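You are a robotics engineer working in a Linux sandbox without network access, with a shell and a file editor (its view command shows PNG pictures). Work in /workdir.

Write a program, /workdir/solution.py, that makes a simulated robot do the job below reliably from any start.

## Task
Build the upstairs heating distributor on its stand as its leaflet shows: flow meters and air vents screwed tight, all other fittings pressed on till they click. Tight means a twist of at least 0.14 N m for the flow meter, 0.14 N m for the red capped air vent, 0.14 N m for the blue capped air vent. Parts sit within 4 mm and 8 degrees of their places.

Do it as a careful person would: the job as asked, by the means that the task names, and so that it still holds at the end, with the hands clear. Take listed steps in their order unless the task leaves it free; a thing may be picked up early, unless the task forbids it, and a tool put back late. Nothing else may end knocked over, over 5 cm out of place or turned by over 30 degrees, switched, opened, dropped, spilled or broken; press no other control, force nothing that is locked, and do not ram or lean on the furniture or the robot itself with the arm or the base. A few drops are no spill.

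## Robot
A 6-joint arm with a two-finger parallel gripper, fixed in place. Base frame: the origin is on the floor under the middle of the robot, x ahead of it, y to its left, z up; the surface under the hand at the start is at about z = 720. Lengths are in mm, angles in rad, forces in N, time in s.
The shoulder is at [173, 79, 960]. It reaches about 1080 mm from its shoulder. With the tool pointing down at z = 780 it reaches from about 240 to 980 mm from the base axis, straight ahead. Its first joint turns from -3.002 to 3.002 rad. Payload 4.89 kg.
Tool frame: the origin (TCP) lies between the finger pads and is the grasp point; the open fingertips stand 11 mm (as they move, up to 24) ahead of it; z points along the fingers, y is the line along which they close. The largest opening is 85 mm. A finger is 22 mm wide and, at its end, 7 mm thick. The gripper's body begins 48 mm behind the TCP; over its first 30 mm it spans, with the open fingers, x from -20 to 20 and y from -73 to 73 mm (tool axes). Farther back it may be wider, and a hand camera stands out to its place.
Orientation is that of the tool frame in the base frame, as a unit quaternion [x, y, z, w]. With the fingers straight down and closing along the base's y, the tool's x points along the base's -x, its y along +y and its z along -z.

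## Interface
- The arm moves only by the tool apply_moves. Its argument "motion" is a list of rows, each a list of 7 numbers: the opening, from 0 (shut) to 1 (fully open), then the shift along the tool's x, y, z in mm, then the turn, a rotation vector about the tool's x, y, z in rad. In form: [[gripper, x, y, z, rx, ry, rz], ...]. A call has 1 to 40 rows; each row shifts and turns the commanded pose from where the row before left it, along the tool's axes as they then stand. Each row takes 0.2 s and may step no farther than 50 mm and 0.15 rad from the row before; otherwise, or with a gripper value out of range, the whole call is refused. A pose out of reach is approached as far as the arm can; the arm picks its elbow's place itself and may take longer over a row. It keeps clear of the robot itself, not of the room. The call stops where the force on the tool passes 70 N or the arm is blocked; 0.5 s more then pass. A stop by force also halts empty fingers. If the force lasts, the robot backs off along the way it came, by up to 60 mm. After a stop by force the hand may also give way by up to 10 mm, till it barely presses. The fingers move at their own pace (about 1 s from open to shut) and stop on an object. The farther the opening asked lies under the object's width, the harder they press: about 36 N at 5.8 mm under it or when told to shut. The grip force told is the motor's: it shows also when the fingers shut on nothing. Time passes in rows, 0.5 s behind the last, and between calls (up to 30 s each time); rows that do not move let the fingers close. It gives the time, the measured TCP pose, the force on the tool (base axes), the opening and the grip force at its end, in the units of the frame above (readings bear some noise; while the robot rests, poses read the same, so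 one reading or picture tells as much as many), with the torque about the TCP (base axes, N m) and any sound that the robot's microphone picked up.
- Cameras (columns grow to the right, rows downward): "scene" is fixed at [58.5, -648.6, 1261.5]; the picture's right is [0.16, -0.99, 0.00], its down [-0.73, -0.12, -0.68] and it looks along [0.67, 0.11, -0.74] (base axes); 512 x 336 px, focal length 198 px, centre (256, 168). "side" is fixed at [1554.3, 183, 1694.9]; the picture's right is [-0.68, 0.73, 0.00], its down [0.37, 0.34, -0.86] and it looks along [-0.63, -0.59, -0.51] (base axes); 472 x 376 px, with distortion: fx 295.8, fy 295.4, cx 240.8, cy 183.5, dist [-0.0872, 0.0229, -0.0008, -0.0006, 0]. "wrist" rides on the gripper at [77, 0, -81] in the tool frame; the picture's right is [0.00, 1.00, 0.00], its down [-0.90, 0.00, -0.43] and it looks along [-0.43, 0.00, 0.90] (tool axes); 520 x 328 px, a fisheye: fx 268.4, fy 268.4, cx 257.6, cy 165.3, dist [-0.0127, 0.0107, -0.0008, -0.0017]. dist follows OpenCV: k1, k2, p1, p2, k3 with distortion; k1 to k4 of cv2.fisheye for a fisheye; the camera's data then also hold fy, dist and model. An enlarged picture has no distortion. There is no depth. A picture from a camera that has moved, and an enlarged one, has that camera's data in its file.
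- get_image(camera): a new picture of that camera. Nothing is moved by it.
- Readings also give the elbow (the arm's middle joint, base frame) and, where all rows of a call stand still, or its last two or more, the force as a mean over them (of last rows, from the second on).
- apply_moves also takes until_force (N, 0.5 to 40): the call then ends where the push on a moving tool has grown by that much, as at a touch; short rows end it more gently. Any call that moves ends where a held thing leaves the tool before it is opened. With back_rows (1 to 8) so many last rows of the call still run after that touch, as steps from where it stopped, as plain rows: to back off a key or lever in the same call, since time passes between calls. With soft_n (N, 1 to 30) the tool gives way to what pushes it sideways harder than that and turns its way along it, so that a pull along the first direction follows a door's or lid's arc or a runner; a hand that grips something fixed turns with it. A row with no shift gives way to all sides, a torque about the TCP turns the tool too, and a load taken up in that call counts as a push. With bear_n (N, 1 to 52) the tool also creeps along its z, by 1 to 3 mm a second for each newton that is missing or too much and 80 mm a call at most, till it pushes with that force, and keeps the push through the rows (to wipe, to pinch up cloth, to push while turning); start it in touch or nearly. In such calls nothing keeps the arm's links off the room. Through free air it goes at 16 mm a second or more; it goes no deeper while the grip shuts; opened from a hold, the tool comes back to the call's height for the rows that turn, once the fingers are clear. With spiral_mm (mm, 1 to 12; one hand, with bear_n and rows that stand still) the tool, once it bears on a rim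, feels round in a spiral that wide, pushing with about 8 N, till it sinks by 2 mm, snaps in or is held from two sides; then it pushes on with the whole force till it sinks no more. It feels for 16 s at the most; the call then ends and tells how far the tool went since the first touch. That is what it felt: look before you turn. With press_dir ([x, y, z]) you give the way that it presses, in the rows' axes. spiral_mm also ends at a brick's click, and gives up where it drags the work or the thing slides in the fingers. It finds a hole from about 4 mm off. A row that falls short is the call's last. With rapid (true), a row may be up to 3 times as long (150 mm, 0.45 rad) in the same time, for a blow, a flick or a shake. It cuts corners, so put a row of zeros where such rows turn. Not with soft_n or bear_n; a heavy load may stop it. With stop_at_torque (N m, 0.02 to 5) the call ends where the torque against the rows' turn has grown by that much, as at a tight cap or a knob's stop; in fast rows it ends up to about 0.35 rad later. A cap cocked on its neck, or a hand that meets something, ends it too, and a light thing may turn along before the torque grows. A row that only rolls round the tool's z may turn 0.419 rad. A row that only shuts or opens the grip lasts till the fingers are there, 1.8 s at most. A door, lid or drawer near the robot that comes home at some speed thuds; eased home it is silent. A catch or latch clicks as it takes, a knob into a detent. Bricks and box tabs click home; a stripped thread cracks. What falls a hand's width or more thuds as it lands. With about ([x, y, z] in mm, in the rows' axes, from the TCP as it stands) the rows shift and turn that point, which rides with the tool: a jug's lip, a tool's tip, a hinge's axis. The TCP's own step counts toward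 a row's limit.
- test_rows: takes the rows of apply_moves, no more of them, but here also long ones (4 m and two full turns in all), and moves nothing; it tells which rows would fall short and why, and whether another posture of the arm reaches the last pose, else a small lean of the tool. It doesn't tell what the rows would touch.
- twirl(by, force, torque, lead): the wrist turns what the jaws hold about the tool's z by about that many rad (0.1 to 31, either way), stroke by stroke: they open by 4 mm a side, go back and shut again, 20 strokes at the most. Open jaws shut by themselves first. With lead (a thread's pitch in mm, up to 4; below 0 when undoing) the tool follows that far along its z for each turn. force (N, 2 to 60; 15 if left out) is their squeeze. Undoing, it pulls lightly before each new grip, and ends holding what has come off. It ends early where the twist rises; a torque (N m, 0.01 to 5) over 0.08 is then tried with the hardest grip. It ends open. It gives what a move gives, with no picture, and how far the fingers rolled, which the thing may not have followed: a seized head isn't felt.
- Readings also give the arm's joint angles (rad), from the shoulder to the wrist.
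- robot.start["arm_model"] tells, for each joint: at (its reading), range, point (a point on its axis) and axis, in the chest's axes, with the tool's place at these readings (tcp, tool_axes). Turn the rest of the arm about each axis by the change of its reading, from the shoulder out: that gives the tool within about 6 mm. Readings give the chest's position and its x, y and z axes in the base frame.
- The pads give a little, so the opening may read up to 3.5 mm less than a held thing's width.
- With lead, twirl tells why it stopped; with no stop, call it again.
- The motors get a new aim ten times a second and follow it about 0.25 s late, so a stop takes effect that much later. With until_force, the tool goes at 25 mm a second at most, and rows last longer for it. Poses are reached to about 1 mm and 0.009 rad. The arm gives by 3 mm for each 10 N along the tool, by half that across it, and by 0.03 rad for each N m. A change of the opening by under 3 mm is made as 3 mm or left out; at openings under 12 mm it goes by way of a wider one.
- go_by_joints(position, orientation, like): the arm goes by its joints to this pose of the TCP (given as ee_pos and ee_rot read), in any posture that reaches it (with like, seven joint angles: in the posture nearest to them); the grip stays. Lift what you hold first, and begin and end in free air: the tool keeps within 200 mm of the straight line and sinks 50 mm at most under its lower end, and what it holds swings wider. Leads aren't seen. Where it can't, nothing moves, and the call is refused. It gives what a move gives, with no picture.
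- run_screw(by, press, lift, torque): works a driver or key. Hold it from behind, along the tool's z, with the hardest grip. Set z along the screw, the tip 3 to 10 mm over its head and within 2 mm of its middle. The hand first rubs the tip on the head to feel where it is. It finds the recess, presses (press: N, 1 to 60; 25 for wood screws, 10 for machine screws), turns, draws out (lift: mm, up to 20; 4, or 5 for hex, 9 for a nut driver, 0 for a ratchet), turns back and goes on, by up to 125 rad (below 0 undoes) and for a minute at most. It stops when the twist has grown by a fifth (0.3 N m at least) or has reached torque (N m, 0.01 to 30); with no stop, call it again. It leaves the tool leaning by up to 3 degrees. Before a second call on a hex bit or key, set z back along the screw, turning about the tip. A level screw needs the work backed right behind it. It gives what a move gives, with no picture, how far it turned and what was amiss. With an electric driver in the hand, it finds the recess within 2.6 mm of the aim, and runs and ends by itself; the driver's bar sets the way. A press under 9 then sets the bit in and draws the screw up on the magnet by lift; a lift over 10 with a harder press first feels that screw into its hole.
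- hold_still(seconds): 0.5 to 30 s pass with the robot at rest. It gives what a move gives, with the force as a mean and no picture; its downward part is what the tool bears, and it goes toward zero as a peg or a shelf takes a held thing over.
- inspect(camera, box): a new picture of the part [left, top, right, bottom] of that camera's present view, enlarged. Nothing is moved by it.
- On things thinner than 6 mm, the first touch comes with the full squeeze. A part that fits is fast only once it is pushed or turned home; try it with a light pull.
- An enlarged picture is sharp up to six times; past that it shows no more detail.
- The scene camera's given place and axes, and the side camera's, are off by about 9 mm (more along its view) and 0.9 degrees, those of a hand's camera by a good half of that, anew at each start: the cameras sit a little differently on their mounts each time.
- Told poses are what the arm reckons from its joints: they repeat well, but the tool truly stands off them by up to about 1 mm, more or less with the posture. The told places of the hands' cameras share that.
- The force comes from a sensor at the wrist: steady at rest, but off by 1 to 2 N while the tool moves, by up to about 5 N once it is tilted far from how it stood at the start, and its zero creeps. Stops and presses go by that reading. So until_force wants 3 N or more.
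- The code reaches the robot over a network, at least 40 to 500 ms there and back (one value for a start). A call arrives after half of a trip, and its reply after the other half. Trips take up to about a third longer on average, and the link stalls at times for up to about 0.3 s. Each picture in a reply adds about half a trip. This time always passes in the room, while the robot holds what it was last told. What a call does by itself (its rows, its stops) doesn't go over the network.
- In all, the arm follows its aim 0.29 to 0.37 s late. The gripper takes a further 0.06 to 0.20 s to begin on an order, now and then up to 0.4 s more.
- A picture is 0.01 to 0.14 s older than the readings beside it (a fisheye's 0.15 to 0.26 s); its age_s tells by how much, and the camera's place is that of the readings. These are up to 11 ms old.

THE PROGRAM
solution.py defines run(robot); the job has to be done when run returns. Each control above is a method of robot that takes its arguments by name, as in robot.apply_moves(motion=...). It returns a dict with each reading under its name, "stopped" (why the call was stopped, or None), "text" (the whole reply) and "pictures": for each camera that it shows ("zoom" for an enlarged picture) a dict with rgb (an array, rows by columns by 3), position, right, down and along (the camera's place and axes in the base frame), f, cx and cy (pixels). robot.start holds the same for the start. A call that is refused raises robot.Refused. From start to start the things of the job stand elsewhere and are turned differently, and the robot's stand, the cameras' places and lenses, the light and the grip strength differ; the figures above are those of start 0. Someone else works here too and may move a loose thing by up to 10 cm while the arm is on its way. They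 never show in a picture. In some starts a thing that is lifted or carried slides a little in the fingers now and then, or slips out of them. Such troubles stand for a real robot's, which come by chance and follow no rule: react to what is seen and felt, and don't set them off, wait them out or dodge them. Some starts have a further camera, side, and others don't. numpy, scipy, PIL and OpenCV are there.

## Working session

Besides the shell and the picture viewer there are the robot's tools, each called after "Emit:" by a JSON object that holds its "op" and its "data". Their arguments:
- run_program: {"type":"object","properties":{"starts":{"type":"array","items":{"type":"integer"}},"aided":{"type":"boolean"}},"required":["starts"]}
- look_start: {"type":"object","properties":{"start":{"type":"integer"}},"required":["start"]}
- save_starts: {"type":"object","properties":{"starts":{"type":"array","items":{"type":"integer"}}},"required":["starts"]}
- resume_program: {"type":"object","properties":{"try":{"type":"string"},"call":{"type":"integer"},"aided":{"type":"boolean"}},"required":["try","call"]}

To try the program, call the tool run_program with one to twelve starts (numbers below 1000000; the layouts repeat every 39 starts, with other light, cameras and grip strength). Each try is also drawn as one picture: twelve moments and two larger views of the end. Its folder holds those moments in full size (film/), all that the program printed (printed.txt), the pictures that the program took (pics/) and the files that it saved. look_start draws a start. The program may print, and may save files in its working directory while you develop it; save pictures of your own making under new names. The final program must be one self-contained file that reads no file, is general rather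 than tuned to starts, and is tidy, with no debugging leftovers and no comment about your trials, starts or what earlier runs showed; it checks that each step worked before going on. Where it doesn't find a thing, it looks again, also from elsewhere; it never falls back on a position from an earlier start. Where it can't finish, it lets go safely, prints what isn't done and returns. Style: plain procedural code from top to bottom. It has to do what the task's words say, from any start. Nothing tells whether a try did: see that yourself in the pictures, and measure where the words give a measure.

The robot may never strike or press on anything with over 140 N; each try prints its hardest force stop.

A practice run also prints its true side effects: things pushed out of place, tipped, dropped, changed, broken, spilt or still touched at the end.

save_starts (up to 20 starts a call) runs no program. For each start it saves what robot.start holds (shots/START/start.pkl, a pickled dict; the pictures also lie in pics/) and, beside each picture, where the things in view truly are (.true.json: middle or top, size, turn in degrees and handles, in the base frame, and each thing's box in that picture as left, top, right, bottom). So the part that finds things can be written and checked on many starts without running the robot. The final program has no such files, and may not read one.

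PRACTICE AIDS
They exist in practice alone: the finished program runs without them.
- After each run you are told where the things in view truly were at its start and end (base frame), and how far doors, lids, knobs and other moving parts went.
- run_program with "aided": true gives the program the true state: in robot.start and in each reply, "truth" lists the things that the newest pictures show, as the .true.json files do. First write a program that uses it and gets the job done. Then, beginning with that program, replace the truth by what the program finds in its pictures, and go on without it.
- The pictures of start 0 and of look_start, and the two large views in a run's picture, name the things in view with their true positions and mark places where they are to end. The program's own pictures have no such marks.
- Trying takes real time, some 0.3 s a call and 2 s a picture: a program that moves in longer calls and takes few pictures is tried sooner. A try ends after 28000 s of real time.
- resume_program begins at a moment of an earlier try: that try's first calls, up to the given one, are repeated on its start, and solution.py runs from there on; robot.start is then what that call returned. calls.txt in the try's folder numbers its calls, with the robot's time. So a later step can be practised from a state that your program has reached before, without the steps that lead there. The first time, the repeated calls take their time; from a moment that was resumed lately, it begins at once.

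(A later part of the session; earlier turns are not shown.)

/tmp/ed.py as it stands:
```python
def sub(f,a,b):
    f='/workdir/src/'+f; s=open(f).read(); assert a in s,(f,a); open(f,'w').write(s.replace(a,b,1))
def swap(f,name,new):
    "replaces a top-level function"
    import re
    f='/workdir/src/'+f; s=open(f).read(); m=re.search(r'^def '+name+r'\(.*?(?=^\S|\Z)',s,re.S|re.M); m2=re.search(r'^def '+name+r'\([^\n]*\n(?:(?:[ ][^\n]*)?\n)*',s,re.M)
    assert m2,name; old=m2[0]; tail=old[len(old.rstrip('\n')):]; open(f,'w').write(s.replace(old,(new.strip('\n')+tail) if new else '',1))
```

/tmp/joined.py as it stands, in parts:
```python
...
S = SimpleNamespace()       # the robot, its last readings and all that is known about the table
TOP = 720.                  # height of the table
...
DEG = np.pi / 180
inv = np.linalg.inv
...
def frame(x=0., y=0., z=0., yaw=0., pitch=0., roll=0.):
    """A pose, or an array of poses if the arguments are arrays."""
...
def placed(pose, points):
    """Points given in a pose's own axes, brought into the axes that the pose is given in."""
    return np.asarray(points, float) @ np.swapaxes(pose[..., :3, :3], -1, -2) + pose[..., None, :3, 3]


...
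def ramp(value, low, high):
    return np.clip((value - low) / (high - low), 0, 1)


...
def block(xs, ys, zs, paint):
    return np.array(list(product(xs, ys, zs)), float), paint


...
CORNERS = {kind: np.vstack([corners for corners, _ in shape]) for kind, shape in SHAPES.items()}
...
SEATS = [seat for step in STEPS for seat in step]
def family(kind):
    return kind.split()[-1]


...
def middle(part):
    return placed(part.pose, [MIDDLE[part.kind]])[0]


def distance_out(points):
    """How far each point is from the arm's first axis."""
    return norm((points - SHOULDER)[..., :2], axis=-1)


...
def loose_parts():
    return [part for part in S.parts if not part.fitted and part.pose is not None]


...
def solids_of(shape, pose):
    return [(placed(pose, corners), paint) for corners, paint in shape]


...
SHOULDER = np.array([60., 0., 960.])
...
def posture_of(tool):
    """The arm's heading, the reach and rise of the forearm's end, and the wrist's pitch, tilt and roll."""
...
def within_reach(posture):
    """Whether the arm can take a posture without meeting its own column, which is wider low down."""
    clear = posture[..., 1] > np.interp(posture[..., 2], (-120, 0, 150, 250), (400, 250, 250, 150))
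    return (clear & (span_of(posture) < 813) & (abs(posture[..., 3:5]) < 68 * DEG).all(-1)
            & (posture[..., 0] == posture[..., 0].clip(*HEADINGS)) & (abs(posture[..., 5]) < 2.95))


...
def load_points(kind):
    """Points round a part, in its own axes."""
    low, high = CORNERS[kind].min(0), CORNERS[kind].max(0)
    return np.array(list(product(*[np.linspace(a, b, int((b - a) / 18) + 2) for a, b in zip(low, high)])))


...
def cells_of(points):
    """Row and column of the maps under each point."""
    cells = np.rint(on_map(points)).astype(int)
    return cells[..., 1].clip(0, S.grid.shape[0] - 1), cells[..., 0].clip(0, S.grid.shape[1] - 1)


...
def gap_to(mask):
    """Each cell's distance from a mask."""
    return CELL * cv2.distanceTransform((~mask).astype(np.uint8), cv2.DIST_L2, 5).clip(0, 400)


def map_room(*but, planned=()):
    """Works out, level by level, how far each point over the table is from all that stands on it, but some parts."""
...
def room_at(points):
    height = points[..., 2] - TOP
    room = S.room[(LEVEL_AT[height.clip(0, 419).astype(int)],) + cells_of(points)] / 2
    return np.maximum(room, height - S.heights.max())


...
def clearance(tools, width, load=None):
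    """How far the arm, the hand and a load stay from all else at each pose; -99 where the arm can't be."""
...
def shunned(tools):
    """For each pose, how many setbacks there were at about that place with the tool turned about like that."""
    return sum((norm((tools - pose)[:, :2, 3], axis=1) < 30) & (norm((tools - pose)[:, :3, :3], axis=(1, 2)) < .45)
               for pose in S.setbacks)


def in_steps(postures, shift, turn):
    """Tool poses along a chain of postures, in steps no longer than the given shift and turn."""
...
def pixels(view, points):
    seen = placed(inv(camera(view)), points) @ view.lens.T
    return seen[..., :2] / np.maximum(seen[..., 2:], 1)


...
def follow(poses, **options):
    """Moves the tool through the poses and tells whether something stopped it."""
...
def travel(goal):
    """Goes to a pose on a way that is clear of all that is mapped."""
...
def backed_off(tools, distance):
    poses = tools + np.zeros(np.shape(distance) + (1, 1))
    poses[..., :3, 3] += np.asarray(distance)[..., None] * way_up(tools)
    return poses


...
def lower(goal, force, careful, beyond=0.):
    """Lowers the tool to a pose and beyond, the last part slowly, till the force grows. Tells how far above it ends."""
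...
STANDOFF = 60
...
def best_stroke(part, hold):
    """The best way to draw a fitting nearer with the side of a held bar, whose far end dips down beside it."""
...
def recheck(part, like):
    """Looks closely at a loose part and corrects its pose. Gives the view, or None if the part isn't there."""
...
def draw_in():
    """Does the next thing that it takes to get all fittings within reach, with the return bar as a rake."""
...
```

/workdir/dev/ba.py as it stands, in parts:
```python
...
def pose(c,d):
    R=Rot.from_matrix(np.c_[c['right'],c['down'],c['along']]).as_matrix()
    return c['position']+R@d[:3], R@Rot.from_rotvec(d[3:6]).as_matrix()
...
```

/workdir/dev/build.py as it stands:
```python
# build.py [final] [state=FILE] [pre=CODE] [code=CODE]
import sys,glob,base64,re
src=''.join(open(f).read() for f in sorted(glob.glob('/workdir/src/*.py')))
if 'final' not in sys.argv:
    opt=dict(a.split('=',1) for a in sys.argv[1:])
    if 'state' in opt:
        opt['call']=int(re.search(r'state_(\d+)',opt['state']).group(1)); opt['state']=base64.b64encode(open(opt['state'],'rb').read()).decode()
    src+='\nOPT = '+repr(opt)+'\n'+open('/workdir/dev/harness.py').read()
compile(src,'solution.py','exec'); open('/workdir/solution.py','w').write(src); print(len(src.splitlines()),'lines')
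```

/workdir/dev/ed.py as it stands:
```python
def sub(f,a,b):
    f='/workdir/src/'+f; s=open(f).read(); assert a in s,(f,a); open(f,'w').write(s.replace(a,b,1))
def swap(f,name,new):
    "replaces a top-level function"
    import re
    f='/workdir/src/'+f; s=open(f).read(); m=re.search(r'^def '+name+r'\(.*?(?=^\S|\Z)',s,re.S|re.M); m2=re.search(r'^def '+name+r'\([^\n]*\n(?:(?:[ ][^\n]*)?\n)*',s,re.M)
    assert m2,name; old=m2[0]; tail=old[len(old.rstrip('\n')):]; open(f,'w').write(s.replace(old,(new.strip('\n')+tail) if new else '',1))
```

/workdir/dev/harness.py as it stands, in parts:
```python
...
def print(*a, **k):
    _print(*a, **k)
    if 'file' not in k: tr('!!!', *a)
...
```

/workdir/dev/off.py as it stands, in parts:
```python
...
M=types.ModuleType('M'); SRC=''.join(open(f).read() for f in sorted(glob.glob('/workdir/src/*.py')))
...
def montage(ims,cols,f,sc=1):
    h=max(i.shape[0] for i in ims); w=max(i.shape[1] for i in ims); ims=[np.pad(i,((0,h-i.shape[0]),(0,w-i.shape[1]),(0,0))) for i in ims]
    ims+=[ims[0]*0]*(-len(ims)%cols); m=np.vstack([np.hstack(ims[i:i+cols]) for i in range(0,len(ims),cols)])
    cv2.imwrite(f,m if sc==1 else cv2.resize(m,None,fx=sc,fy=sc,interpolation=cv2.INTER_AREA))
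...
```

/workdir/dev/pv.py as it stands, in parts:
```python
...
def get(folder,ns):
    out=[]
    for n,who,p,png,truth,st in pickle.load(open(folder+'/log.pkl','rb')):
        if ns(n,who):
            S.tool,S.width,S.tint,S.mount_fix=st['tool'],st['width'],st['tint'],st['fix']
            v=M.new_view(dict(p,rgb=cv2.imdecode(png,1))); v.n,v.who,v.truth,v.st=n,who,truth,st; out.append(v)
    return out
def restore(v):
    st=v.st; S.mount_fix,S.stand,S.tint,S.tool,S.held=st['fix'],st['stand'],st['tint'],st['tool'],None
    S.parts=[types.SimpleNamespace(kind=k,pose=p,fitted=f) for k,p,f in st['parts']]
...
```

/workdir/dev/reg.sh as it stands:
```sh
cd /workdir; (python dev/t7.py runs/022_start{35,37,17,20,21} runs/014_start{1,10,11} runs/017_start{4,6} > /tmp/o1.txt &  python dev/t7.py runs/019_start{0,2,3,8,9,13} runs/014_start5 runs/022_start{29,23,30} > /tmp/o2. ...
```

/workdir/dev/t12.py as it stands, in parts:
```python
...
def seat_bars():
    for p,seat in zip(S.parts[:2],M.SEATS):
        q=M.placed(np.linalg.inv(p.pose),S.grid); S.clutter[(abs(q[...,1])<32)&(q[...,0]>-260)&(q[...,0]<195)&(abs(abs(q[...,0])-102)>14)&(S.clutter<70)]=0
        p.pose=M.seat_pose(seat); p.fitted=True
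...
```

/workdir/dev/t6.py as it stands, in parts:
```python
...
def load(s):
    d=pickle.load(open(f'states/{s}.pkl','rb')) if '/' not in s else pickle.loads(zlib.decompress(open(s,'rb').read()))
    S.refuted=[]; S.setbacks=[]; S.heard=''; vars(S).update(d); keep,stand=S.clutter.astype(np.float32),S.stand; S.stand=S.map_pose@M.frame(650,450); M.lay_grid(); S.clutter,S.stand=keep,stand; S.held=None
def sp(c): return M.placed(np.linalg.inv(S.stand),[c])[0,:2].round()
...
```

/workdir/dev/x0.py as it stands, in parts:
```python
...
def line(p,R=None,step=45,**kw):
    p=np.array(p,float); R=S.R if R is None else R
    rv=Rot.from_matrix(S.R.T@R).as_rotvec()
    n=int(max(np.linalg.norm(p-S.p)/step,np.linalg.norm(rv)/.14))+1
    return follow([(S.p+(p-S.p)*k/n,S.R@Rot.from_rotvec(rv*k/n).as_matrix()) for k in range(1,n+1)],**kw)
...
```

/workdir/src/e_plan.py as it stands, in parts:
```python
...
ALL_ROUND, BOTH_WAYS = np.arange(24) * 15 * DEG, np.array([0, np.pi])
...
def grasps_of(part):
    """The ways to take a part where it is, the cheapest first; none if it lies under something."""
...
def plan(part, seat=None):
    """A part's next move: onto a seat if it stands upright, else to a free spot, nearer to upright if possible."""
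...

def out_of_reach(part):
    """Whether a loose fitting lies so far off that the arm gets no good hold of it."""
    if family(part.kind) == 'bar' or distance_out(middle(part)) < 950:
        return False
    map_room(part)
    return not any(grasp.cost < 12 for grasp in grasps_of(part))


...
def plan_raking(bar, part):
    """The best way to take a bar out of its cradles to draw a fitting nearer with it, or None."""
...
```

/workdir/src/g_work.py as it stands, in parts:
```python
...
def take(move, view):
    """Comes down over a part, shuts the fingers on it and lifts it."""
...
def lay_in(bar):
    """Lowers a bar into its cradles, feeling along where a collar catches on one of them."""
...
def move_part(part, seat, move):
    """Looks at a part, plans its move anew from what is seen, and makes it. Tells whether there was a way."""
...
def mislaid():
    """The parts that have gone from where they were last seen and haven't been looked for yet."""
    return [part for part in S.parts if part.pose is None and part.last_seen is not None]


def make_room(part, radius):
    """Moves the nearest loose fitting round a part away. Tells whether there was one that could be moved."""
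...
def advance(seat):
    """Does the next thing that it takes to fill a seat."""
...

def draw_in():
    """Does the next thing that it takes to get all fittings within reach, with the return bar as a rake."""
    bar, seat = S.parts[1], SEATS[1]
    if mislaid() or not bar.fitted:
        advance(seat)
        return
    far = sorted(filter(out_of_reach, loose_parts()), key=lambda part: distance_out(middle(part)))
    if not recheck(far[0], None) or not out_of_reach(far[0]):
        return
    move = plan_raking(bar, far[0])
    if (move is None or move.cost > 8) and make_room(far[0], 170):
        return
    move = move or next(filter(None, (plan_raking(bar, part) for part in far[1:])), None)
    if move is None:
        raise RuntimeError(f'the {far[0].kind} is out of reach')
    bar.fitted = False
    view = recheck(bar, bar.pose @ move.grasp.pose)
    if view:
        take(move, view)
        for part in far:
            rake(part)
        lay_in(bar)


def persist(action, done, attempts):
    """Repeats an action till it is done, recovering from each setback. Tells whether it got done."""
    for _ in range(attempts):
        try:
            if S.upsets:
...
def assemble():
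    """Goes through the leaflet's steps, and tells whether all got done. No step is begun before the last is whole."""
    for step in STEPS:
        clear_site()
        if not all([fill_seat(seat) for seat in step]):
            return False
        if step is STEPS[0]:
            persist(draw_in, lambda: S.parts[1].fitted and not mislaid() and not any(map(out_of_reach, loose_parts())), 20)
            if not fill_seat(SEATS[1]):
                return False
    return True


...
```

View /workdir/view/a.png

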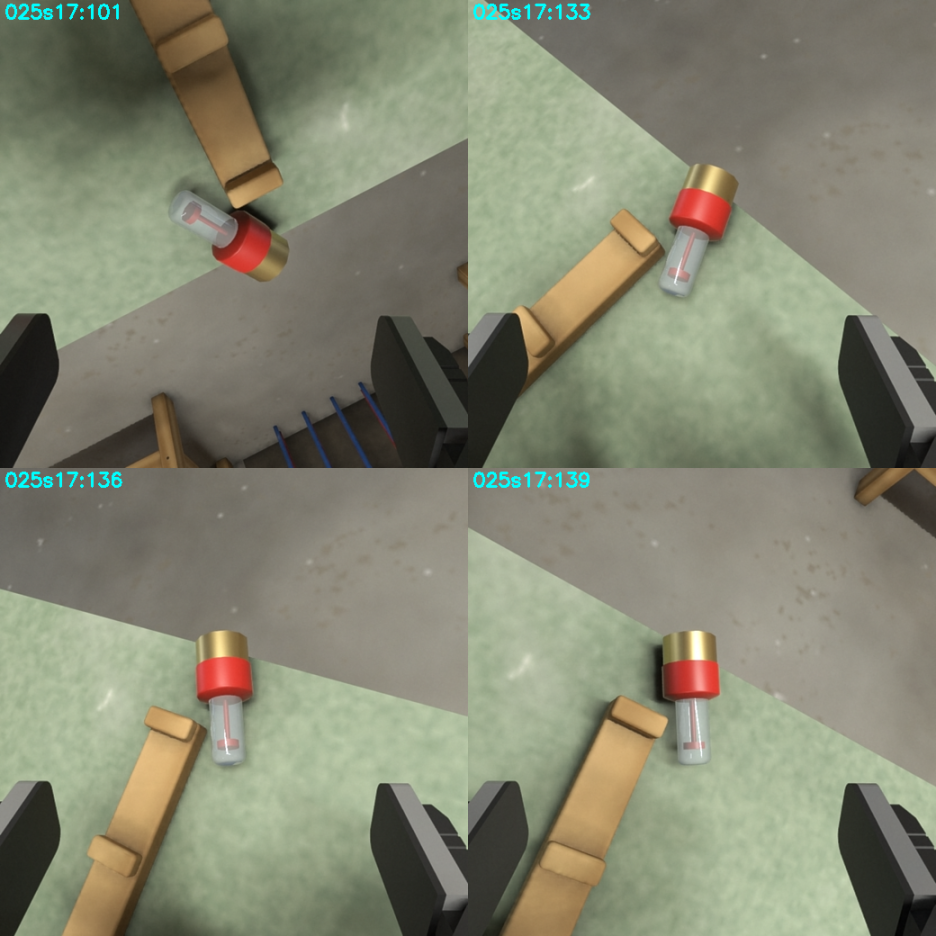

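```bash
cd /workdir && cat > /tmp/a.py <<'E'
import sys; sys.path.insert(0,'dev')
from pv import *
V=get('runs/025_start17',lambda n,w:n in (101,133,136,139,142,145,148,151,154,157,160,163))
restore(V[0])
st=V[0].st
for k,p,f in st['parts'][:2]: print(k,(np.linalg.inv(S.stand)@p)[:3,3])
import pickle
d=pickle.load(open('states/17.pkl','rb'))
for p in d['parts'][:2]: print(p.kind,(np.linalg.inv(d['stand'])@p.pose)[:3,3])
ims=[]
import itertools
for v in V[:6]:
    im=v.rgb[...,::-1].copy()
    sol=M.solids_of([M.block((91,113),(-250,-115),(0,10),0),M.block((91,113),(-250,-242),(10,16),0),M.block((91,113),(-185.5,-177.5),(10,16),0)],S.stand)
    for c,_ in sol:
        uv=M.pixels(v,c)
        for i,j in itertools.combinations(range(8),2):
            if bin(i^j).count('1')==1: cv2.line(im,tuple(uv[i].round().astype(int)),tuple(uv[j].round().astype(int)),(255,255,0),1)
    ims.append(im)
montage(ims,3,'view/a.png')
E
python /tmp/a.py
```

```text
flow bar [-0.44 44.44 62.  ]
return bar [ -0.5  -45.44  29.5 ]
flow bar [   0.59 -150.66   12.24]
return bar [   0.47 -213.98   12.06]
```

View /workdir/view/a.png

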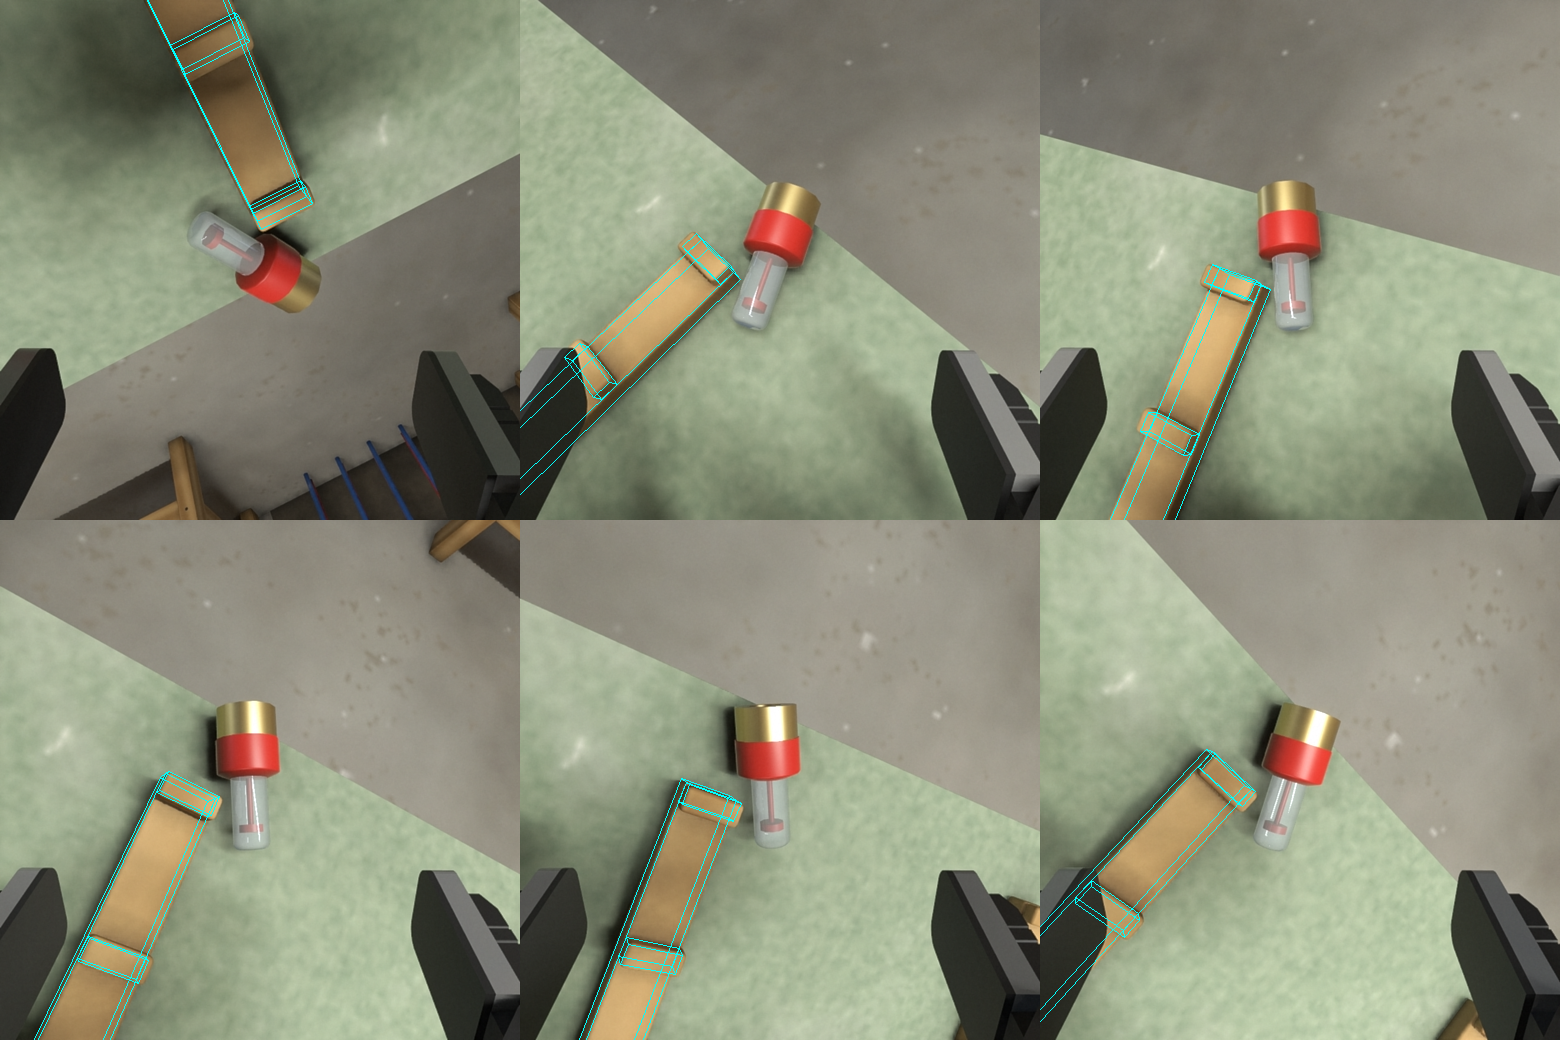

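```bash
cd /workdir && ls runs/025_start20/state* | head; sed -n 160,176p runs/025_start20/trace.txt | cut -c1-200; cat > dev/x2.py <<'E'
S.ground = S.table
def probe(tag):
    S.robot.get_image(camera='scene')
    yaw0 = np.degrees(np.arctan2(S.stand[1, 0], S.stand[0, 0]))
    out = []
    for x in S.truth:
        c = placed(inv(S.stand), [x['centre']])[0]
        if x['name'] == 'return bar' or x['name'] == 'flow meter' and c[1] < -200:
            out.append(f"{x['name']} {c} yaw {x['yaw'] - yaw0:.0f} tilt {x['tilt']}")
    b = inv(S.stand) @ S.tool @ S.hold
    print(tag, *out, '| believed', placed(b, [(-34, 0, 20)])[0], 'tips', placed(b, [(-242, 0, 0), (174, 0, 0)]).ravel())
def rake(part):
    map_room(part)
    stroke = best_stroke(part, S.hold)
    travel(backed_off(stroke.tools[0], STANDOFF))
    probe('over')
    lower(stroke.tools[0], 6, 6)
    probe('down')
    poses = in_steps(posture_of(stroke.tools), 5, .1)
    for k in range(0, len(poses), 3):
        follow(poses[k:k + 3], until_force=6)
        probe(k)
    raise SystemExit
draw_in()
E
grep -n checkpoint runs/025_start20/trace.txt | head -8
```

```text
runs/025_start20/state_0061.bin
runs/025_start20/state_0077.bin
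runs/025_start20/state_0093.bin
runs/025_start20/state_0123.bin
runs/025_start20/state_0127.bin
runs/025_start20/state_0131.bin
runs/025_start20/state_0165.bin
runs/025_start20/state_0169.bin
runs/025_start20/state_0192.bin
runs/025_start20/state_0196.bin
!!! search red vent (array([327.6, -96. ,  15. ]), 'red vent: truth-belief [-0.  -1.3  0. ] yaw -58.0 vs -143 tilt 91 vs 90')
=== checkpoint 127  cpu 48 wall 327
128 search/look_at/travel 7  t 307.0 [870.1, -411.9, 1005.8] F [1.3, 0.1, -1.0] T [-0.01, 0.08, 0.06] w 84.8
129 search/look_at/picture picture 
130 search/look_at/travel 34  t 316.0 [827.2, -442.7, 936.6] F [1.5, 0.1, -2.4] T [-0.06, -0.09, -0.02] w 84.8
131 search/look_at/picture picture 
!!! search meter (array([ 157.2, -263.5,   13. ]), 'meter: truth-belief [ 1.8 -2.3  0. ] yaw 41.0 vs -46 tilt 91 vs 90')
=== checkpoint 131  cpu 49 wall 336
132 recheck/look_at/travel 4  t 319.3 [902.8, -446.9, 811.8] F [0.8, -0.2, -2.6] T [-0.03, -0.17, 0.03] w 84.8
133 recheck/look_at/picture picture 
   recheck True meter: truth-belief [ 1.9 -1.5  0. ] yaw 41.0 vs -47 tilt 91 vs 90
134 recheck/look_at/travel 40  t 333.3 [634.1, -474.6, 889.2] F [3.5, -1.1, -1.3] T [0.16, 0.2, 0.36] w 84.8
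135 recheck/look_at/travel 1  t 334.2 [634.1, -474.7, 889.2] F [3.3, -1.1, -1.4] T [0.18, 0.18, 0.35] w 84.8
136 recheck/look_at/picture picture 
   recheck True return bar: truth-belief [ 0.6 -0.9 -4. ] yaw 45.0 vs 45 tilt 0 vs 0
137 draw_in/take/travel 2  t 336.1 [664.8, -445.0, 838.5] F [2.0, -0.7, -0.6] T [0.07, 0.17, 0.18] w 47.9
138 draw_in/take/picture picture 
69:=== checkpoint 61 flow bar cpu 36 wall 194
91:=== checkpoint 77 return bar cpu 38 wall 221
113:=== checkpoint 93  cpu 40 wall 247
155:=== checkpoint 123  cpu 47 wall 319
161:=== checkpoint 127  cpu 48 wall 327
167:=== checkpoint 131  cpu 49 wall 336
215:=== checkpoint 165  cpu 57 wall 406
221:=== checkpoint 169  cpu 58 wall 414
```

```bash
cd /workdir && python dev/build.py state=runs/025_start20/state_0131.bin "code=$(cat dev/x2.py)"
```

```text
1741 lines
```

Emit:
{"op": "resume_program", "data": {"try": "runs/025_start20", "call": 131, "aided": true}}

```text
start 20: the program ran to its end; ended at 342 s after 12 calls; force stops 0; side effects: mani back is still touched; picture: runs/027_start20/film.png
truly, at the start (base frame, mm): flow bar middle [748.0, -512.0, 750.0], turned 45.0 degrees; return bar middle [792.0, -556.0, 750.0], turned 45.0 degrees; saddle clip middle [441.0, -747.0, 731.0], turned -49.0 degrees; saddle clip middle [457.0, -553.0, 731.0], turned 162.0 degrees; saddle clip middle [577.0, -594.0, 731.0], turned 95.0 degrees; saddle clip middle [592.0, -757.0, 731.0], turned -85.0 degrees; flow meter middle [899.0, -283.0, 733.0], turned 100.0 degrees; flow meter middle [743.0, -69.0, 733.0], turned 80.0 degrees; flow meter middle [893.0, -94.0, 733.0], turned -175.0 degrees; flow meter middle [1021.0, -410.0, 733.0], turned -53.0 degrees; red capped air vent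 middle [1017.0, -294.0, 735.0], turned -146.0 degrees; blue capped air vent middle [504.0, -783.0, 735.0], turned -62.0 degrees; valve actuator middle [771.0, -152.0, 740.0], turned 34.0 degrees; valve actuator middle [815.0, 12.0, 740.0], turned -20.0 degrees; valve actuator middle [1002.0, -104.0, 740.0], turned -81.0 degrees; valve actuator middle [1043.0, -194.0, 740.0], turned -12.0 degrees
truly, at the end (base frame, mm): flow bar middle [609.0, -373.0, 800.0], turned 45.0 degrees; return bar middle [819.0, -544.0, 883.0], turned 13.0 degrees; saddle clip middle [441.0, -747.0, 731.0], turned -49.0 degrees; saddle clip middle [457.0, -553.0, 731.0], turned 162.0 degrees; saddle clip middle [360.0, -558.0, 731.0], turned 61.0 degrees; saddle clip middle [592.0, -757.0, 731.0], turned -85.0 degrees; flow meter middle [899.0, -283.0, 733.0], turned 100.0 degrees; flow meter middle [743.0, -69.0, 733.0], turned 80.0 degrees; flow meter middle [893.0, -94.0, 733.0], turned -175.0 degrees; flow meter middle [963.0, -459.0, 733.0], turned 41.0 degrees; red capped air vent middle [964.0, -219.0, 735.0], turned -58.0 degrees; blue capped air vent middle [504.0, -783.0, 735.0], turned -62.0 degrees; valve actuator middle [771.0, -152.0, 740.0], turned 34.0 degrees; valve actuator middle [815.0, 12.0, 740.0], turned -20.0 degrees; valve actuator middle [1002.0, -104.0, 740.0], turned -81.0 degrees; valve actuator middle [1043.0, -194.0, 740.0], turned -12.0 degrees
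Traceback (most recent call last):
  File "solution.py", line 1733, in run
    exec(OPT.get('code', 'assemble()'), globals())
    ~~~~^^^^^^^^^^^^^^^^^^^^^^^^^^^^^^^^^^^^^^^^^^
  File "<string>", line 24, in <module>
  File "solution.py", line 1704, in wrapped
    r = f(*a, **k)
  File "solution.py", line 1611, in draw_in
    rake(part)
    ~~~~^^^^^^
  File "<string>", line 16, in rake
  File "<string>", line 3, in probe
  File "solution.py", line 1689, in call
    tr(s.n, who, len(kw.get('motion', [])), {k: v for k, v in kw.items() if k not in ('motion', 'press_dir')} or '', 't', r['t'], r['ee_pos'], 'F', r['ft_force'], 'T', r['torque'], 'w', r['width'], *extra)
                                                                                                                          ~^^^^^
KeyError: 't'

filled 1 t 342.2 cpu 9 wall 370
```

```bash
cd /workdir && python - <<'E'
import sys; sys.path.insert(0,'dev')
from ed import *
sub('dev/harness.py',"            else:\n                extra","            elif 't' in r:\n                extra")
E
python dev/build.py state=runs/025_start20/state_0131.bin "code=$(cat dev/x2.py)"
```

```text
1741 linesTraceback (most recent call last):
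  File "<stdin>", line 3, in <module>
  File "/workdir/dev/ed.py", line 2, in sub
    f='/workdir/src/'+f; s=open(f).read(); assert a in s,(f,a); open(f,'w').write(s.replace(a,b,1))
                           ~~~~^^^
FileNotFoundError: [Errno 2] No such file or directory: '/workdir/src/dev/harness.py'
```

Emit:
{"op": "resume_program", "data": {"try": "runs/025_start20", "call": 131, "aided": true}}

```text
start 20: the program ran to its end; ended at 341 s after 12 calls; force stops 0; side effects: mani back is still touched; picture: runs/028_start20/film.png
truly, at the start (base frame, mm): flow bar middle [748.0, -512.0, 750.0], turned 45.0 degrees; return bar middle [792.0, -556.0, 750.0], turned 45.0 degrees; saddle clip middle [441.0, -747.0, 731.0], turned -49.0 degrees; saddle clip middle [457.0, -553.0, 731.0], turned 162.0 degrees; saddle clip middle [577.0, -594.0, 731.0], turned 95.0 degrees; saddle clip middle [592.0, -757.0, 731.0], turned -85.0 degrees; flow meter middle [899.0, -283.0, 733.0], turned 100.0 degrees; flow meter middle [743.0, -69.0, 733.0], turned 80.0 degrees; flow meter middle [893.0, -94.0, 733.0], turned -175.0 degrees; flow meter middle [1021.0, -410.0, 733.0], turned -53.0 degrees; red capped air vent middle [1017.0, -294.0, 735.0], turned -146.0 degrees; blue capped air vent middle [504.0, -783.0, 735.0], turned -62.0 degrees; valve actuator middle [771.0, -152.0, 740.0], turned 34.0 degrees; valve actuator middle [815.0, 12.0, 740.0], turned -20.0 degrees; valve actuator middle [1002.0, -104.0, 740.0], turned -81.0 degrees; valve actuator middle [1043.0, -194.0, 740.0], turned -12.0 degrees
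truly, at the end (base frame, mm): flow bar middle [609.0, -373.0, 800.0], turned 45.0 degrees; return bar middle [818.0, -544.0, 882.0], turned 13.0 degrees; saddle clip middle [441.0, -747.0, 731.0], turned -49.0 degrees; saddle clip middle [457.0, -553.0, 731.0], turned 162.0 degrees; saddle clip middle [360.0, -558.0, 731.0], turned 61.0 degrees; saddle clip middle [592.0, -757.0, 731.0], turned -85.0 degrees; flow meter middle [899.0, -283.0, 733.0], turned 100.0 degrees; flow meter middle [743.0, -69.0, 733.0], turned 80.0 degrees; flow meter middle [893.0, -94.0, 733.0], turned -175.0 degrees; flow meter middle [963.0, -459.0, 733.0], turned 41.0 degrees; red capped air vent middle [964.0, -219.0, 735.0], turned -58.0 degrees; blue capped air vent middle [504.0, -783.0, 735.0], turned -62.0 degrees; valve actuator middle [771.0, -152.0, 740.0], turned 34.0 degrees; valve actuator middle [815.0, 12.0, 740.0], turned -20.0 degrees; valve actuator middle [1002.0, -104.0, 740.0], turned -81.0 degrees; valve actuator middle [1043.0, -194.0, 740.0], turned -12.0 degrees
Traceback (most recent call last):
  File "solution.py", line 1733, in run
    exec(OPT.get('code', 'assemble()'), globals())
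    ~~~~^^^^^^^^^^^^^^^^^^^^^^^^^^^^^^^^^^^^^^^^^^
  File "<string>", line 24, in <module>
  File "solution.py", line 1704, in wrapped
    r = f(*a, **k)
  File "solution.py", line 1611, in draw_in
    rake(part)
    ~~~~^^^^^^
  File "<string>", line 16, in rake
  File "<string>", line 3, in probe
  File "solution.py", line 1689, in call
    tr(s.n, who, len(kw.get('motion', [])), {k: v for k, v in kw.items() if k not in ('motion', 'press_dir')} or '', 't', r['t'], r['ee_pos'], 'F', r['ft_force'], 'T', r['torque'], 'w', r['width'], *extra)
                                                                                                                          ~^^^^^
KeyError: 't'

filled 1 t 341.2 cpu 7 wall 46
```

```bash
cd /workdir && python - <<'E'
import sys; sys.path.insert(0,'dev')
from ed import *
sub('../dev/harness.py',"            else:\n                extra","            elif 't' in r:\n                extra")
E
python dev/build.py state=runs/025_start20/state_0131.bin "code=$(cat dev/x2.py)"; cat dev/ed.py
```

```text
1741 lines
def sub(f,a,b):
    f='/workdir/src/'+f; s=open(f).read(); assert a in s,(f,a); open(f,'w').write(s.replace(a,b,1))
def swap(f,name,new):
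    "replaces a top-level function"
    import re
    f='/workdir/src/'+f; s=open(f).read(); m=re.search(r'^def '+name+r'\(.*?(?=^\S|\Z)',s,re.S|re.M); m2=re.search(r'^def '+name+r'\([^\n]*\n(?:(?:[ ][^\n]*)?\n)*',s,re.M)
    assert m2,name; old=m2[0]; tail=old[len(old.rstrip('\n')):]; open(f,'w').write(s.replace(old,(new.strip('\n')+tail) if new else '',1))
```

Emit:
{"op": "resume_program", "data": {"try": "runs/025_start20", "call": 131, "aided": true}}

```text
start 20: the program ran to its end; ended at 360 s after 34 calls; force stops 0; side effects: mani back is still touched; picture: runs/029_start20/film.png
truly, at the start (base frame, mm): flow bar middle [748.0, -512.0, 750.0], turned 45.0 degrees; return bar middle [792.0, -556.0, 750.0], turned 45.0 degrees; saddle clip middle [441.0, -747.0, 731.0], turned -49.0 degrees; saddle clip middle [457.0, -553.0, 731.0], turned 162.0 degrees; saddle clip middle [577.0, -594.0, 731.0], turned 95.0 degrees; saddle clip middle [592.0, -757.0, 731.0], turned -85.0 degrees; flow meter middle [899.0, -283.0, 733.0], turned 100.0 degrees; flow meter middle [743.0, -69.0, 733.0], turned 80.0 degrees; flow meter middle [893.0, -94.0, 733.0], turned -175.0 degrees; flow meter middle [1021.0, -410.0, 733.0], turned -53.0 degrees; red capped air vent middle [1017.0, -294.0, 735.0], turned -146.0 degrees; blue capped air vent middle [504.0, -783.0, 735.0], turned -62.0 degrees; valve actuator middle [771.0, -152.0, 740.0], turned 34.0 degrees; valve actuator middle [815.0, 12.0, 740.0], turned -20.0 degrees; valve actuator middle [1002.0, -104.0, 740.0], turned -81.0 degrees; valve actuator middle [1043.0, -194.0, 740.0], turned -12.0 degrees
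truly, at the end (base frame, mm): flow bar middle [609.0, -373.0, 800.0], turned 45.0 degrees; return bar middle [788.0, -415.0, 824.0], turned 13.0 degrees; saddle clip middle [441.0, -747.0, 731.0], turned -49.0 degrees; saddle clip middle [457.0, -553.0, 731.0], turned 162.0 degrees; saddle clip middle [360.0, -558.0, 731.0], turned 61.0 degrees; saddle clip middle [592.0, -757.0, 731.0], turned -85.0 degrees; flow meter middle [899.0, -283.0, 733.0], turned 100.0 degrees; flow meter middle [743.0, -69.0, 733.0], turned 80.0 degrees; flow meter middle [893.0, -94.0, 733.0], turned -175.0 degrees; flow meter middle [1009.0, -414.0, 733.0], turned -145.0 degrees; red capped air vent middle [964.0, -219.0, 735.0], turned -58.0 degrees; blue capped air vent middle [504.0, -783.0, 735.0], turned -62.0 degrees; valve actuator middle [771.0, -152.0, 740.0], turned 34.0 degrees; valve actuator middle [815.0, 12.0, 740.0], turned -20.0 degrees; valve actuator middle [1002.0, -104.0, 740.0], turned -81.0 degrees; valve actuator middle [1043.0, -194.0, 740.0], turned -12.0 degrees
 -320.5   63.8]
down return bar [  -6.7 -225.3  103. ] yaw -32 tilt 24 flow meter [ 156.8 -266.4   13. ] yaw -4 tilt 91 | believed [  -6.4 -225.7  106.4] tips [-175.2 -122.1  173.   148.6 -320.7    3.3]
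0 return bar [   0.4 -213.9  103. ] yaw -32 tilt 24 flow meter [ 171.7 -265.7   13. ] yaw -2 tilt 91 | believed [   1.4 -214.1  106.1] tips [-167.4 -110.4  172.7  156.3 -309.1    3. ]
3 return bar [   7.4 -202.6  103. ] yaw -32 tilt 24 flow meter [ 201.4 -265.6   13. ] yaw -185 tilt 91 | believed [   7.6 -202.7  105.7] tips [-161.2  -99.   172.3  162.6 -297.7    2.6]
6 return bar [  14.4 -191.2  103. ] yaw -32 tilt 24 flow meter [ 202.1 -266.3   13. ] yaw -185 tilt 91 | believed [  15.2 -191.6  106.2] tips [-153.6  -88.   172.8  170.2 -286.6    3.1]
9 return bar [  21.5 -179.9  104. ] yaw -32 tilt 24 flow meter [ 202.1 -266.3   13. ] yaw -185 tilt 91 | believed [  21.8 -180.2  106.7] tips [-147.   -76.5  173.3  176.8 -275.2    3.6]
12 return bar [  27.8 -169.3  103. ] yaw -32 tilt 24 flow meter [ 214.1 -265.6   13. ] yaw -190 tilt 91 | believed [  29.2 -169.5  106.6] tips [-139.6  -65.8  173.2  184.2 -264.5    3.5]
15 return bar [  35.6 -157.2  103. ] yaw -32 tilt 24 flow meter [ 214.1 -265.6   13. ] yaw -190 tilt 91 | believed [  35.8 -157.1  106. ] tips [-133.   -53.6  172.6  190.9 -251.9    3. ]
18 return bar [  42.6 -145.9  104. ] yaw -32 tilt 24 flow meter [ 221.2 -266.9   13. ] yaw -190 tilt 91 | believed [  43.  -145.7  106.7] tips [-125.8  -42.   173.3  197.9 -240.7    3.6]
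21 return bar [  49.6 -134.6  103. ] yaw -32 tilt 24 flow meter [ 221.2 -266.9   13. ] yaw -190 tilt 91 | believed [  49.8 -134.9  106.2] tips [-119.   -31.2  172.8  204.7 -229.9    3.1]
24 return bar [  56.7 -123.2  104. ] yaw -32 tilt 24 flow meter [ 221.2 -266.9   13. ] yaw -190 tilt 91 | believed [  57.7 -123.   106.6] tips [-111.1  -19.4  173.2  212.7 -218.1    3.5]
27 return bar [  63.7 -111.9  104. ] yaw -32 tilt 24 flow meter [ 221.2 -266.9   13. ] yaw -190 tilt 91 | believed [  63.7 -112.2  106.6] tips [-105.1   -8.6  173.2  218.6 -207.2    3.5]
Traceback (most recent call last):
  File "solution.py", line 1733, in run
    exec(OPT.get('code', 'assemble()'), globals())
    ~~~~^^^^^^^^^^^^^^^^^^^^^^^^^^^^^^^^^^^^^^^^^^
  File "<string>", line 24, in <module>
  File "solution.py", line 1704, in wrapped
    r = f(*a, **k)
  File "solution.py", line 1611, in draw_in
    rake(part)
    ~~~~^^^^^^
  File "<string>", line 23, in rake
SystemExit

filled 1 t 359.6 cpu 8 wall 82
```

```bash
cd /workdir && python - <<'E'
import sys; sys.path.insert(0,'dev')
from ed import *
swap('e_plan.py','best_stroke','''
def courses_of(part):
    """The directions in which a fitting can be pushed, each with how far askew the pushing face may stand.

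    What lies on its round side rolls away from an oblique push: it goes along its axis, or the way that it rolls.
    """
    x, y, z = part.pose[:3, 2]
    if abs(z) > .7 or family(part.kind) in ('clip', 'handle'):
        return np.c_[ALL_ROUND, np.zeros((len(ALL_ROUND), 2))]
    return np.array([(np.arctan2(y, x) + quarter * np.pi / 2, share * (35 if quarter % 2 else 12) * DEG, share)
                     for quarter in range(4) for share in (0, .5, -.5, 1, -1)])


def best_stroke(part, hold):
    """The best way to draw a fitting nearer with the side of a held bar, whose far end dips down behind it."""
    centre, corners, courses = middle(part), placed(part.pose, CORNERS[part.kind]), courses_of(part)
    courses = courses[np.cos(courses[:, 0] - np.arctan2(*(SHOULDER - centre)[1::-1])) > .25]
    options = product(courses, (1, -1), (-242, 174), np.array([6, 11, 16, 22]) * DEG, np.array([0, 10, 20, 30]) * DEG)
    course, skew, share, side, end, dip, lean = np.array([(*first, *rest) for first, *rest in options]).T
    way, depths = frame(yaw=course)[:, :3, 0], frame(yaw=course + skew)[:, :3, 0] @ corners.T
    weights = np.exp(depths.min(1, keepdims=True) - depths)
    contact = weights @ corners[:, :2] / weights.sum(1, keepdims=True)
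    gap = 12 + (corners[:, 2].max() - TOP) * np.tan(lean)
    bar = (frame(*contact.T, TOP, course + skew - side * np.pi / 2) @ frame(40 - 65 * dip, -side * gap, 3, 0, dip, -side * lean)
           @ frame(y=-16 * side) @ frame(yaw=np.pi * (end < 0)) @ frame(-end))
    starts, load = bar @ inv(hold), placed(hold, load_points('return bar'))
    costs = 40 * dip ** 2 + 12 * lean ** 2 + 2 * share ** 2 + 3 * shunned(starts)
    best, gaps = SimpleNamespace(cost=np.inf), np.where(within_reach(posture_of(starts)), 15., -99)
    for length in range(-15, 166, 15):
        alive, shifts = np.flatnonzero(gaps > 1.5), frame(*((length + 15) * way).T)
        if not len(alive):
            break
        tools, moved = (shifts @ starts)[alive], placed(shifts[alive], np.r_[[centre], corners[::5]] - 15 * way[alive, None])
        for poses in (tools, backed_off(tools, STANDOFF)):
            gaps[alive] = np.minimum(gaps[alive], clearance(poses, 32, load))
        if length >= 30:
            room = np.minimum(room_at(moved).min(1), gap_to(~S.table)[cells_of(moved[:, 0])] - 10)
            gaps[alive[room < 3]] = -99
            totals = (costs[alive] + 6 * (1 - ramp(gaps[alive], 0, 12)) ** 2 + 8 * (1 - ramp(room, 0, 30)) ** 2 + length / 50
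                      + (distance_out(moved[:, 0]) - 945).clip(0) / 5 + np.where(gaps[alive] > 1.5, 0, np.inf))
            index = totals.argmin()
            if totals[index] < best.cost:
                best = SimpleNamespace(cost=totals[index], tools=np.array([starts[alive[index]], tools[index]]), end=moved[index, 0],
                    info=(np.array([course, skew, dip, lean])[:, alive[index]] / DEG, share[alive[index]], length, gaps[alive[index]], room[index]))
    return best
''')
E
cat > dev/t10.py <<'E'
import sys; sys.path.insert(0,'dev')
from t12 import *
def fake_move(p,seat,m):
    m=M.plan(p,seat)
    if not m: print(f'\n  NO MOVE {p.kind}',end=''); return False
    print(f'\n  move {p.kind} {sp(M.middle(p))} -> {sp(m.goal[:3,3])} c{m.cost:.0f} w{m.grasp.width}',end=''); p.pose=m.goal; return True
def fake_take(m,v): S.held,S.hold=m.part,np.linalg.inv(m.grasp.held); print(f'\n  take sw{m.grasp.swing/M.DEG:.0f} c{m.cost:.1f}',end='')
def fake_rake(p):
    M.map_room(p); k=M.best_stroke(p,S.hold); print(f'\n  rake {p.kind} {sp(M.middle(p))} r{M.distance_out(M.middle(p)):.0f} c{k.cost:.1f}',end='')
    if k.cost<np.inf: print(f' -> {sp(k.end)} {M.distance_out(k.end):.0f}',getattr(k,'info',''),end=''); p.pose=M.frame(*(k.end-M.middle(p)))@p.pose
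def fake_lay(b): S.held=None; b.fitted=True
M.move_part,M.take,M.rake,M.lay_in=fake_move,fake_take,fake_rake,fake_lay; M.recheck=lambda p,l:True
for s in sys.argv[1:]:
    load(s); t=time.time(); print(s,end=':'); seat_bars()
    for k in range(14):
        if not any(map(M.lies_far,M.loose_parts())): print(' DONE',end=''); break
        try: M.draw_in()
        except RuntimeError as e: print(' !!',e,end=''); break
    print(' t',round(time.time()-t),flush=True)
E
python - <<'E'
import sys; sys.path.insert(0,'dev')
from ed import *
swap('e_plan.py','out_of_reach','''
def lies_far(part):
    """Whether a loose fitting lies farther off than the hand reaches when it points straight down."""
    return family(part.kind) != 'bar' and distance_out(middle(part)) > 925


def out_of_reach(part):
    """Whether the arm gets no good hold of a fitting that lies far off."""
    map_room(part)
    return not any(grasp.cost < 12 for grasp in grasps_of(part))
''')
swap('g_work.py','draw_in','''
def draw_in():
    """Does the next thing that it takes to get all fittings near, by hand or with the return bar as a rake."""
    bar = S.parts[1]
    if mislaid() or not bar.fitted:
        advance(SEATS[1])
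        return
    far = sorted(filter(lies_far, loose_parts()), key=lambda part: distance_out(middle(part)))
    for part in far:
        move = not out_of_reach(part) and plan(part)
        if move and move_part(part, None, move):
            return
    if not recheck(far[0], None) or not out_of_reach(far[0]):
        return
    move = plan_raking(bar, far[0])
    if (move is None or move.cost > 12) and make_room(far[0], 170):
        return
    move = move or next(filter(None, (plan_raking(bar, part) for part in far[1:])), None)
    if move is None:
        raise RuntimeError(f'the {far[0].kind} is out of reach')
    bar.fitted = False
    view = recheck(bar, bar.pose @ move.grasp.pose)
    if view:
        take(move, view)
        for part in far:
            rake(part)
        lay_in(bar)
''')
sub('g_work.py','any(map(out_of_reach, loose_parts()))','any(map(lies_far, loose_parts()))')
E
(python dev/t10.py 20 37 12 13 19 21 > /tmp/o1.txt 2>&1 & python dev/t10.py 17 23 26 29 30 35 > /tmp/o2.txt 2>&1; wait); cat /tmp/o1.txt /tmp/o2.txt | sed 's/np.float64//g; s/array//g'
```

```text
20:
  move actuator [434. -42.] -> [286.  20.] c36 w40
  move blue dial [-432. -242.] -> [-360.   70.] c13 w37.5
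  move actuator [ 400. -133.] -> [279. 326.] c38 w40
  take sw0 c5.3
  rake red vent [ 312. -187.] r1000 c5.3 -> [ 224. -169.] 945 (([-146.52,   -6.  ,   11.  ,   20.  ]), (-0.5), 90, (12.0), (28.5))
  rake meter [ 232. -269.] r1041 c30.3 -> [ 203. -266.] 1027 (([217.64,   0.  ,  16.  ,  30.  ]), (0.0), 30, (2.0), (12.5))
  move red vent [ 224. -169.] -> [360. 340.] c18 w30
  take sw22 c12.0
  rake meter [ 203. -266.] r1027 c11.6 -> [ 214. -176.] 948 (([127.64, -12.  ,  16.  ,  20.  ]), (-1.0), 90, (5.0), (22.5))
  move meter [ 214. -176.] -> [-377.  142.] c34 w26 DONE t 11
37:
  move actuator [ 306. -142.] -> [346.  60.] c35 w40
  move meter [ 225. -198.] -> [366. 104.] c33 w26
  move actuator [ 383. -113.] -> [320. 260.] c18 w40
  take sw15 c7.8
  rake meter [ 199. -282.] r1015 c7.7 -> [ 267. -166.] 941 (([104.65,   0.  ,  16.  ,  10.  ]), (0.0), 135, (6.0), (77.0))
  rake actuator [ 358. -238.] r1050 c12.9 -> [400. -78.] 947 (([119.98,  -6.  ,  16.  ,  20.  ]), (-0.5), 165, (2.0), (36.0))
  move meter [ 267. -166.] -> [221. 210.] c35 w26
  move actuator [400. -78.] -> [-390.  170.] c17 w40 DONE t 8
12:
  move actuator [ 222. -262.] -> [-310. -130.] c17 w40
  take sw7 c7.2
  rake meter [ 309. -242.] r986 c7.2 -> [ 284. -225.] 959 (([191.11,   0.  ,  11.  ,  20.  ]), (0.0), 30, (7.5), (28.5))
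  move meter [ 284. -225.] -> [226.  16.] c37 w58 DONE t 4
13:
  move actuator [419. -50.] -> [344. 183.] c35 w40
  move actuator [ 223. -208.] -> [289. 228.] c37 w40
  move actuator [ 305. -199.] -> [314. 360.] c46 w40 !! the actuator is out of reach t 4
19:
  move red handle [-414. -195.] -> [-350.   40.] c16 w54
  move clip [-343. -231.] -> [-410.   90.] c17 w20
  take sw0 c8.5
  rake meter [ 310. -221.] r989 c8.5 -> [ 294. -196.] 959 (([166.39,  17.5 ,  16.  ,  20.  ]), (0.5), 30, (13.0), (28.0))
  move meter [ 294. -196.] -> [454. 145.] c36 w58 DONE t 3
21:
  move actuator [ 399. -115.] -> [401. 193.] c39 w40
  take sw22 c11.6
  rake meter [ 346. -208.] r1007 c11.3 -> [ 374. -123.] 958 (([116.95,   0.  ,  16.  ,   0.  ]), (0.0), 90, (6.0), (14.0))
  move actuator [328. -87.] -> [-340.  100.] c16 w40
  move meter [ 374. -123.] -> [331. 292.] c35 w26 DONE t 7
17:
  move red handle [-423. -210.] -> [-380.  -60.] c16 w54
  take sw0 c14.5
  rake meter [  82. -262.] r977 c14.5 -> [  69. -235.] 948 (([159.72,   6.  ,  11.  ,  30.  ]), (0.5), 30, (3.0), (7.0))
  rake actuator [ 299. -245.] r1025 c12.3 -> [ 301. -185.] 971 (([133.08, -35.  ,  11.  ,  20.  ]), (-1.0), 60, (7.5), (32.5))
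  rake actuator [ 389. -206.] r1030 cinf
  move actuator [ 301. -185.] -> [316.  18.] c38 w40
  take sw22 c18.2
  rake meter [  69. -235.] r948 cinf
  rake actuator [ 389. -206.] r1030 c17.8 -> [ 400. -179.] 1012 (([112.56,   0.  ,  11.  ,  10.  ]), (0.0), 30, (15.0), (15.0)) !! the meter is out of reach t 11
23:
  move meter [ 306. -155.] -> [253. 241.] c35 w26
  take sw22 c6.4
  rake actuator [ 402. -170.] r1021 c6.1 -> [406. -65.] 942 (([132.53,  -6.  ,  16.  ,  10.  ]), (-0.5), 105, (15.0), (37.0))
  move actuator [406. -65.] -> [330. 310.] c18 w40 DONE t 4
26:
  take sw7 c5.9
  rake meter [ 355. -228.] r971 c5.8 -> [ 330. -210.] 943 (([188.89,   0.  ,  16.  ,  20.  ]), (0.0), 30, (8.0), (33.0))
  move meter [ 330. -210.] -> [ 253. -133.] c35 w26 DONE t 3
29:
  move meter [436. -85.] -> [-290.  180.] c15 w26
  move red dial [-296. -221.] -> [-380.  210.] c13 w37.5
  move actuator [ 375. -165.] -> [290. 110.] c18 w40
  take sw15 c3.9
  rake blue vent [-400. -243.] r1001 c3.8 -> [-298. -217.] 946 (([59.06,  0.  , 11.  ,  0.  ]), (0.0), 105, (14.0), (60.0))
  move blue vent [-298. -217.] -> [-293.  294.] c35 w30 DONE t 6
30:
  move actuator [439. -34.] -> [330. 190.] c18 w40
  move meter [ 306. -170.] -> [350. 290.] c15 w26
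  take sw22 c9.1
  rake actuator [ 222. -243.] r1014 c8.7 -> [ 229. -153.] 934 (([130.49,   0.  ,  16.  ,  30.  ]), (0.0), 90, (8.5), (55.5))
  move actuator [ 229. -153.] -> [290.  90.] c15 w40 DONE t 5
35:
  take sw15 c8.2
  rake actuator [ 246. -260.] r1014 c8.1 -> [ 216. -208.] 955 (([164.98,  35.  ,  11.  ,  20.  ]), (1.0), 60, (14.0), (61.5))
  move actuator [ 216. -208.] -> [244. 210.] c37 w51.5 DONE t 3
```

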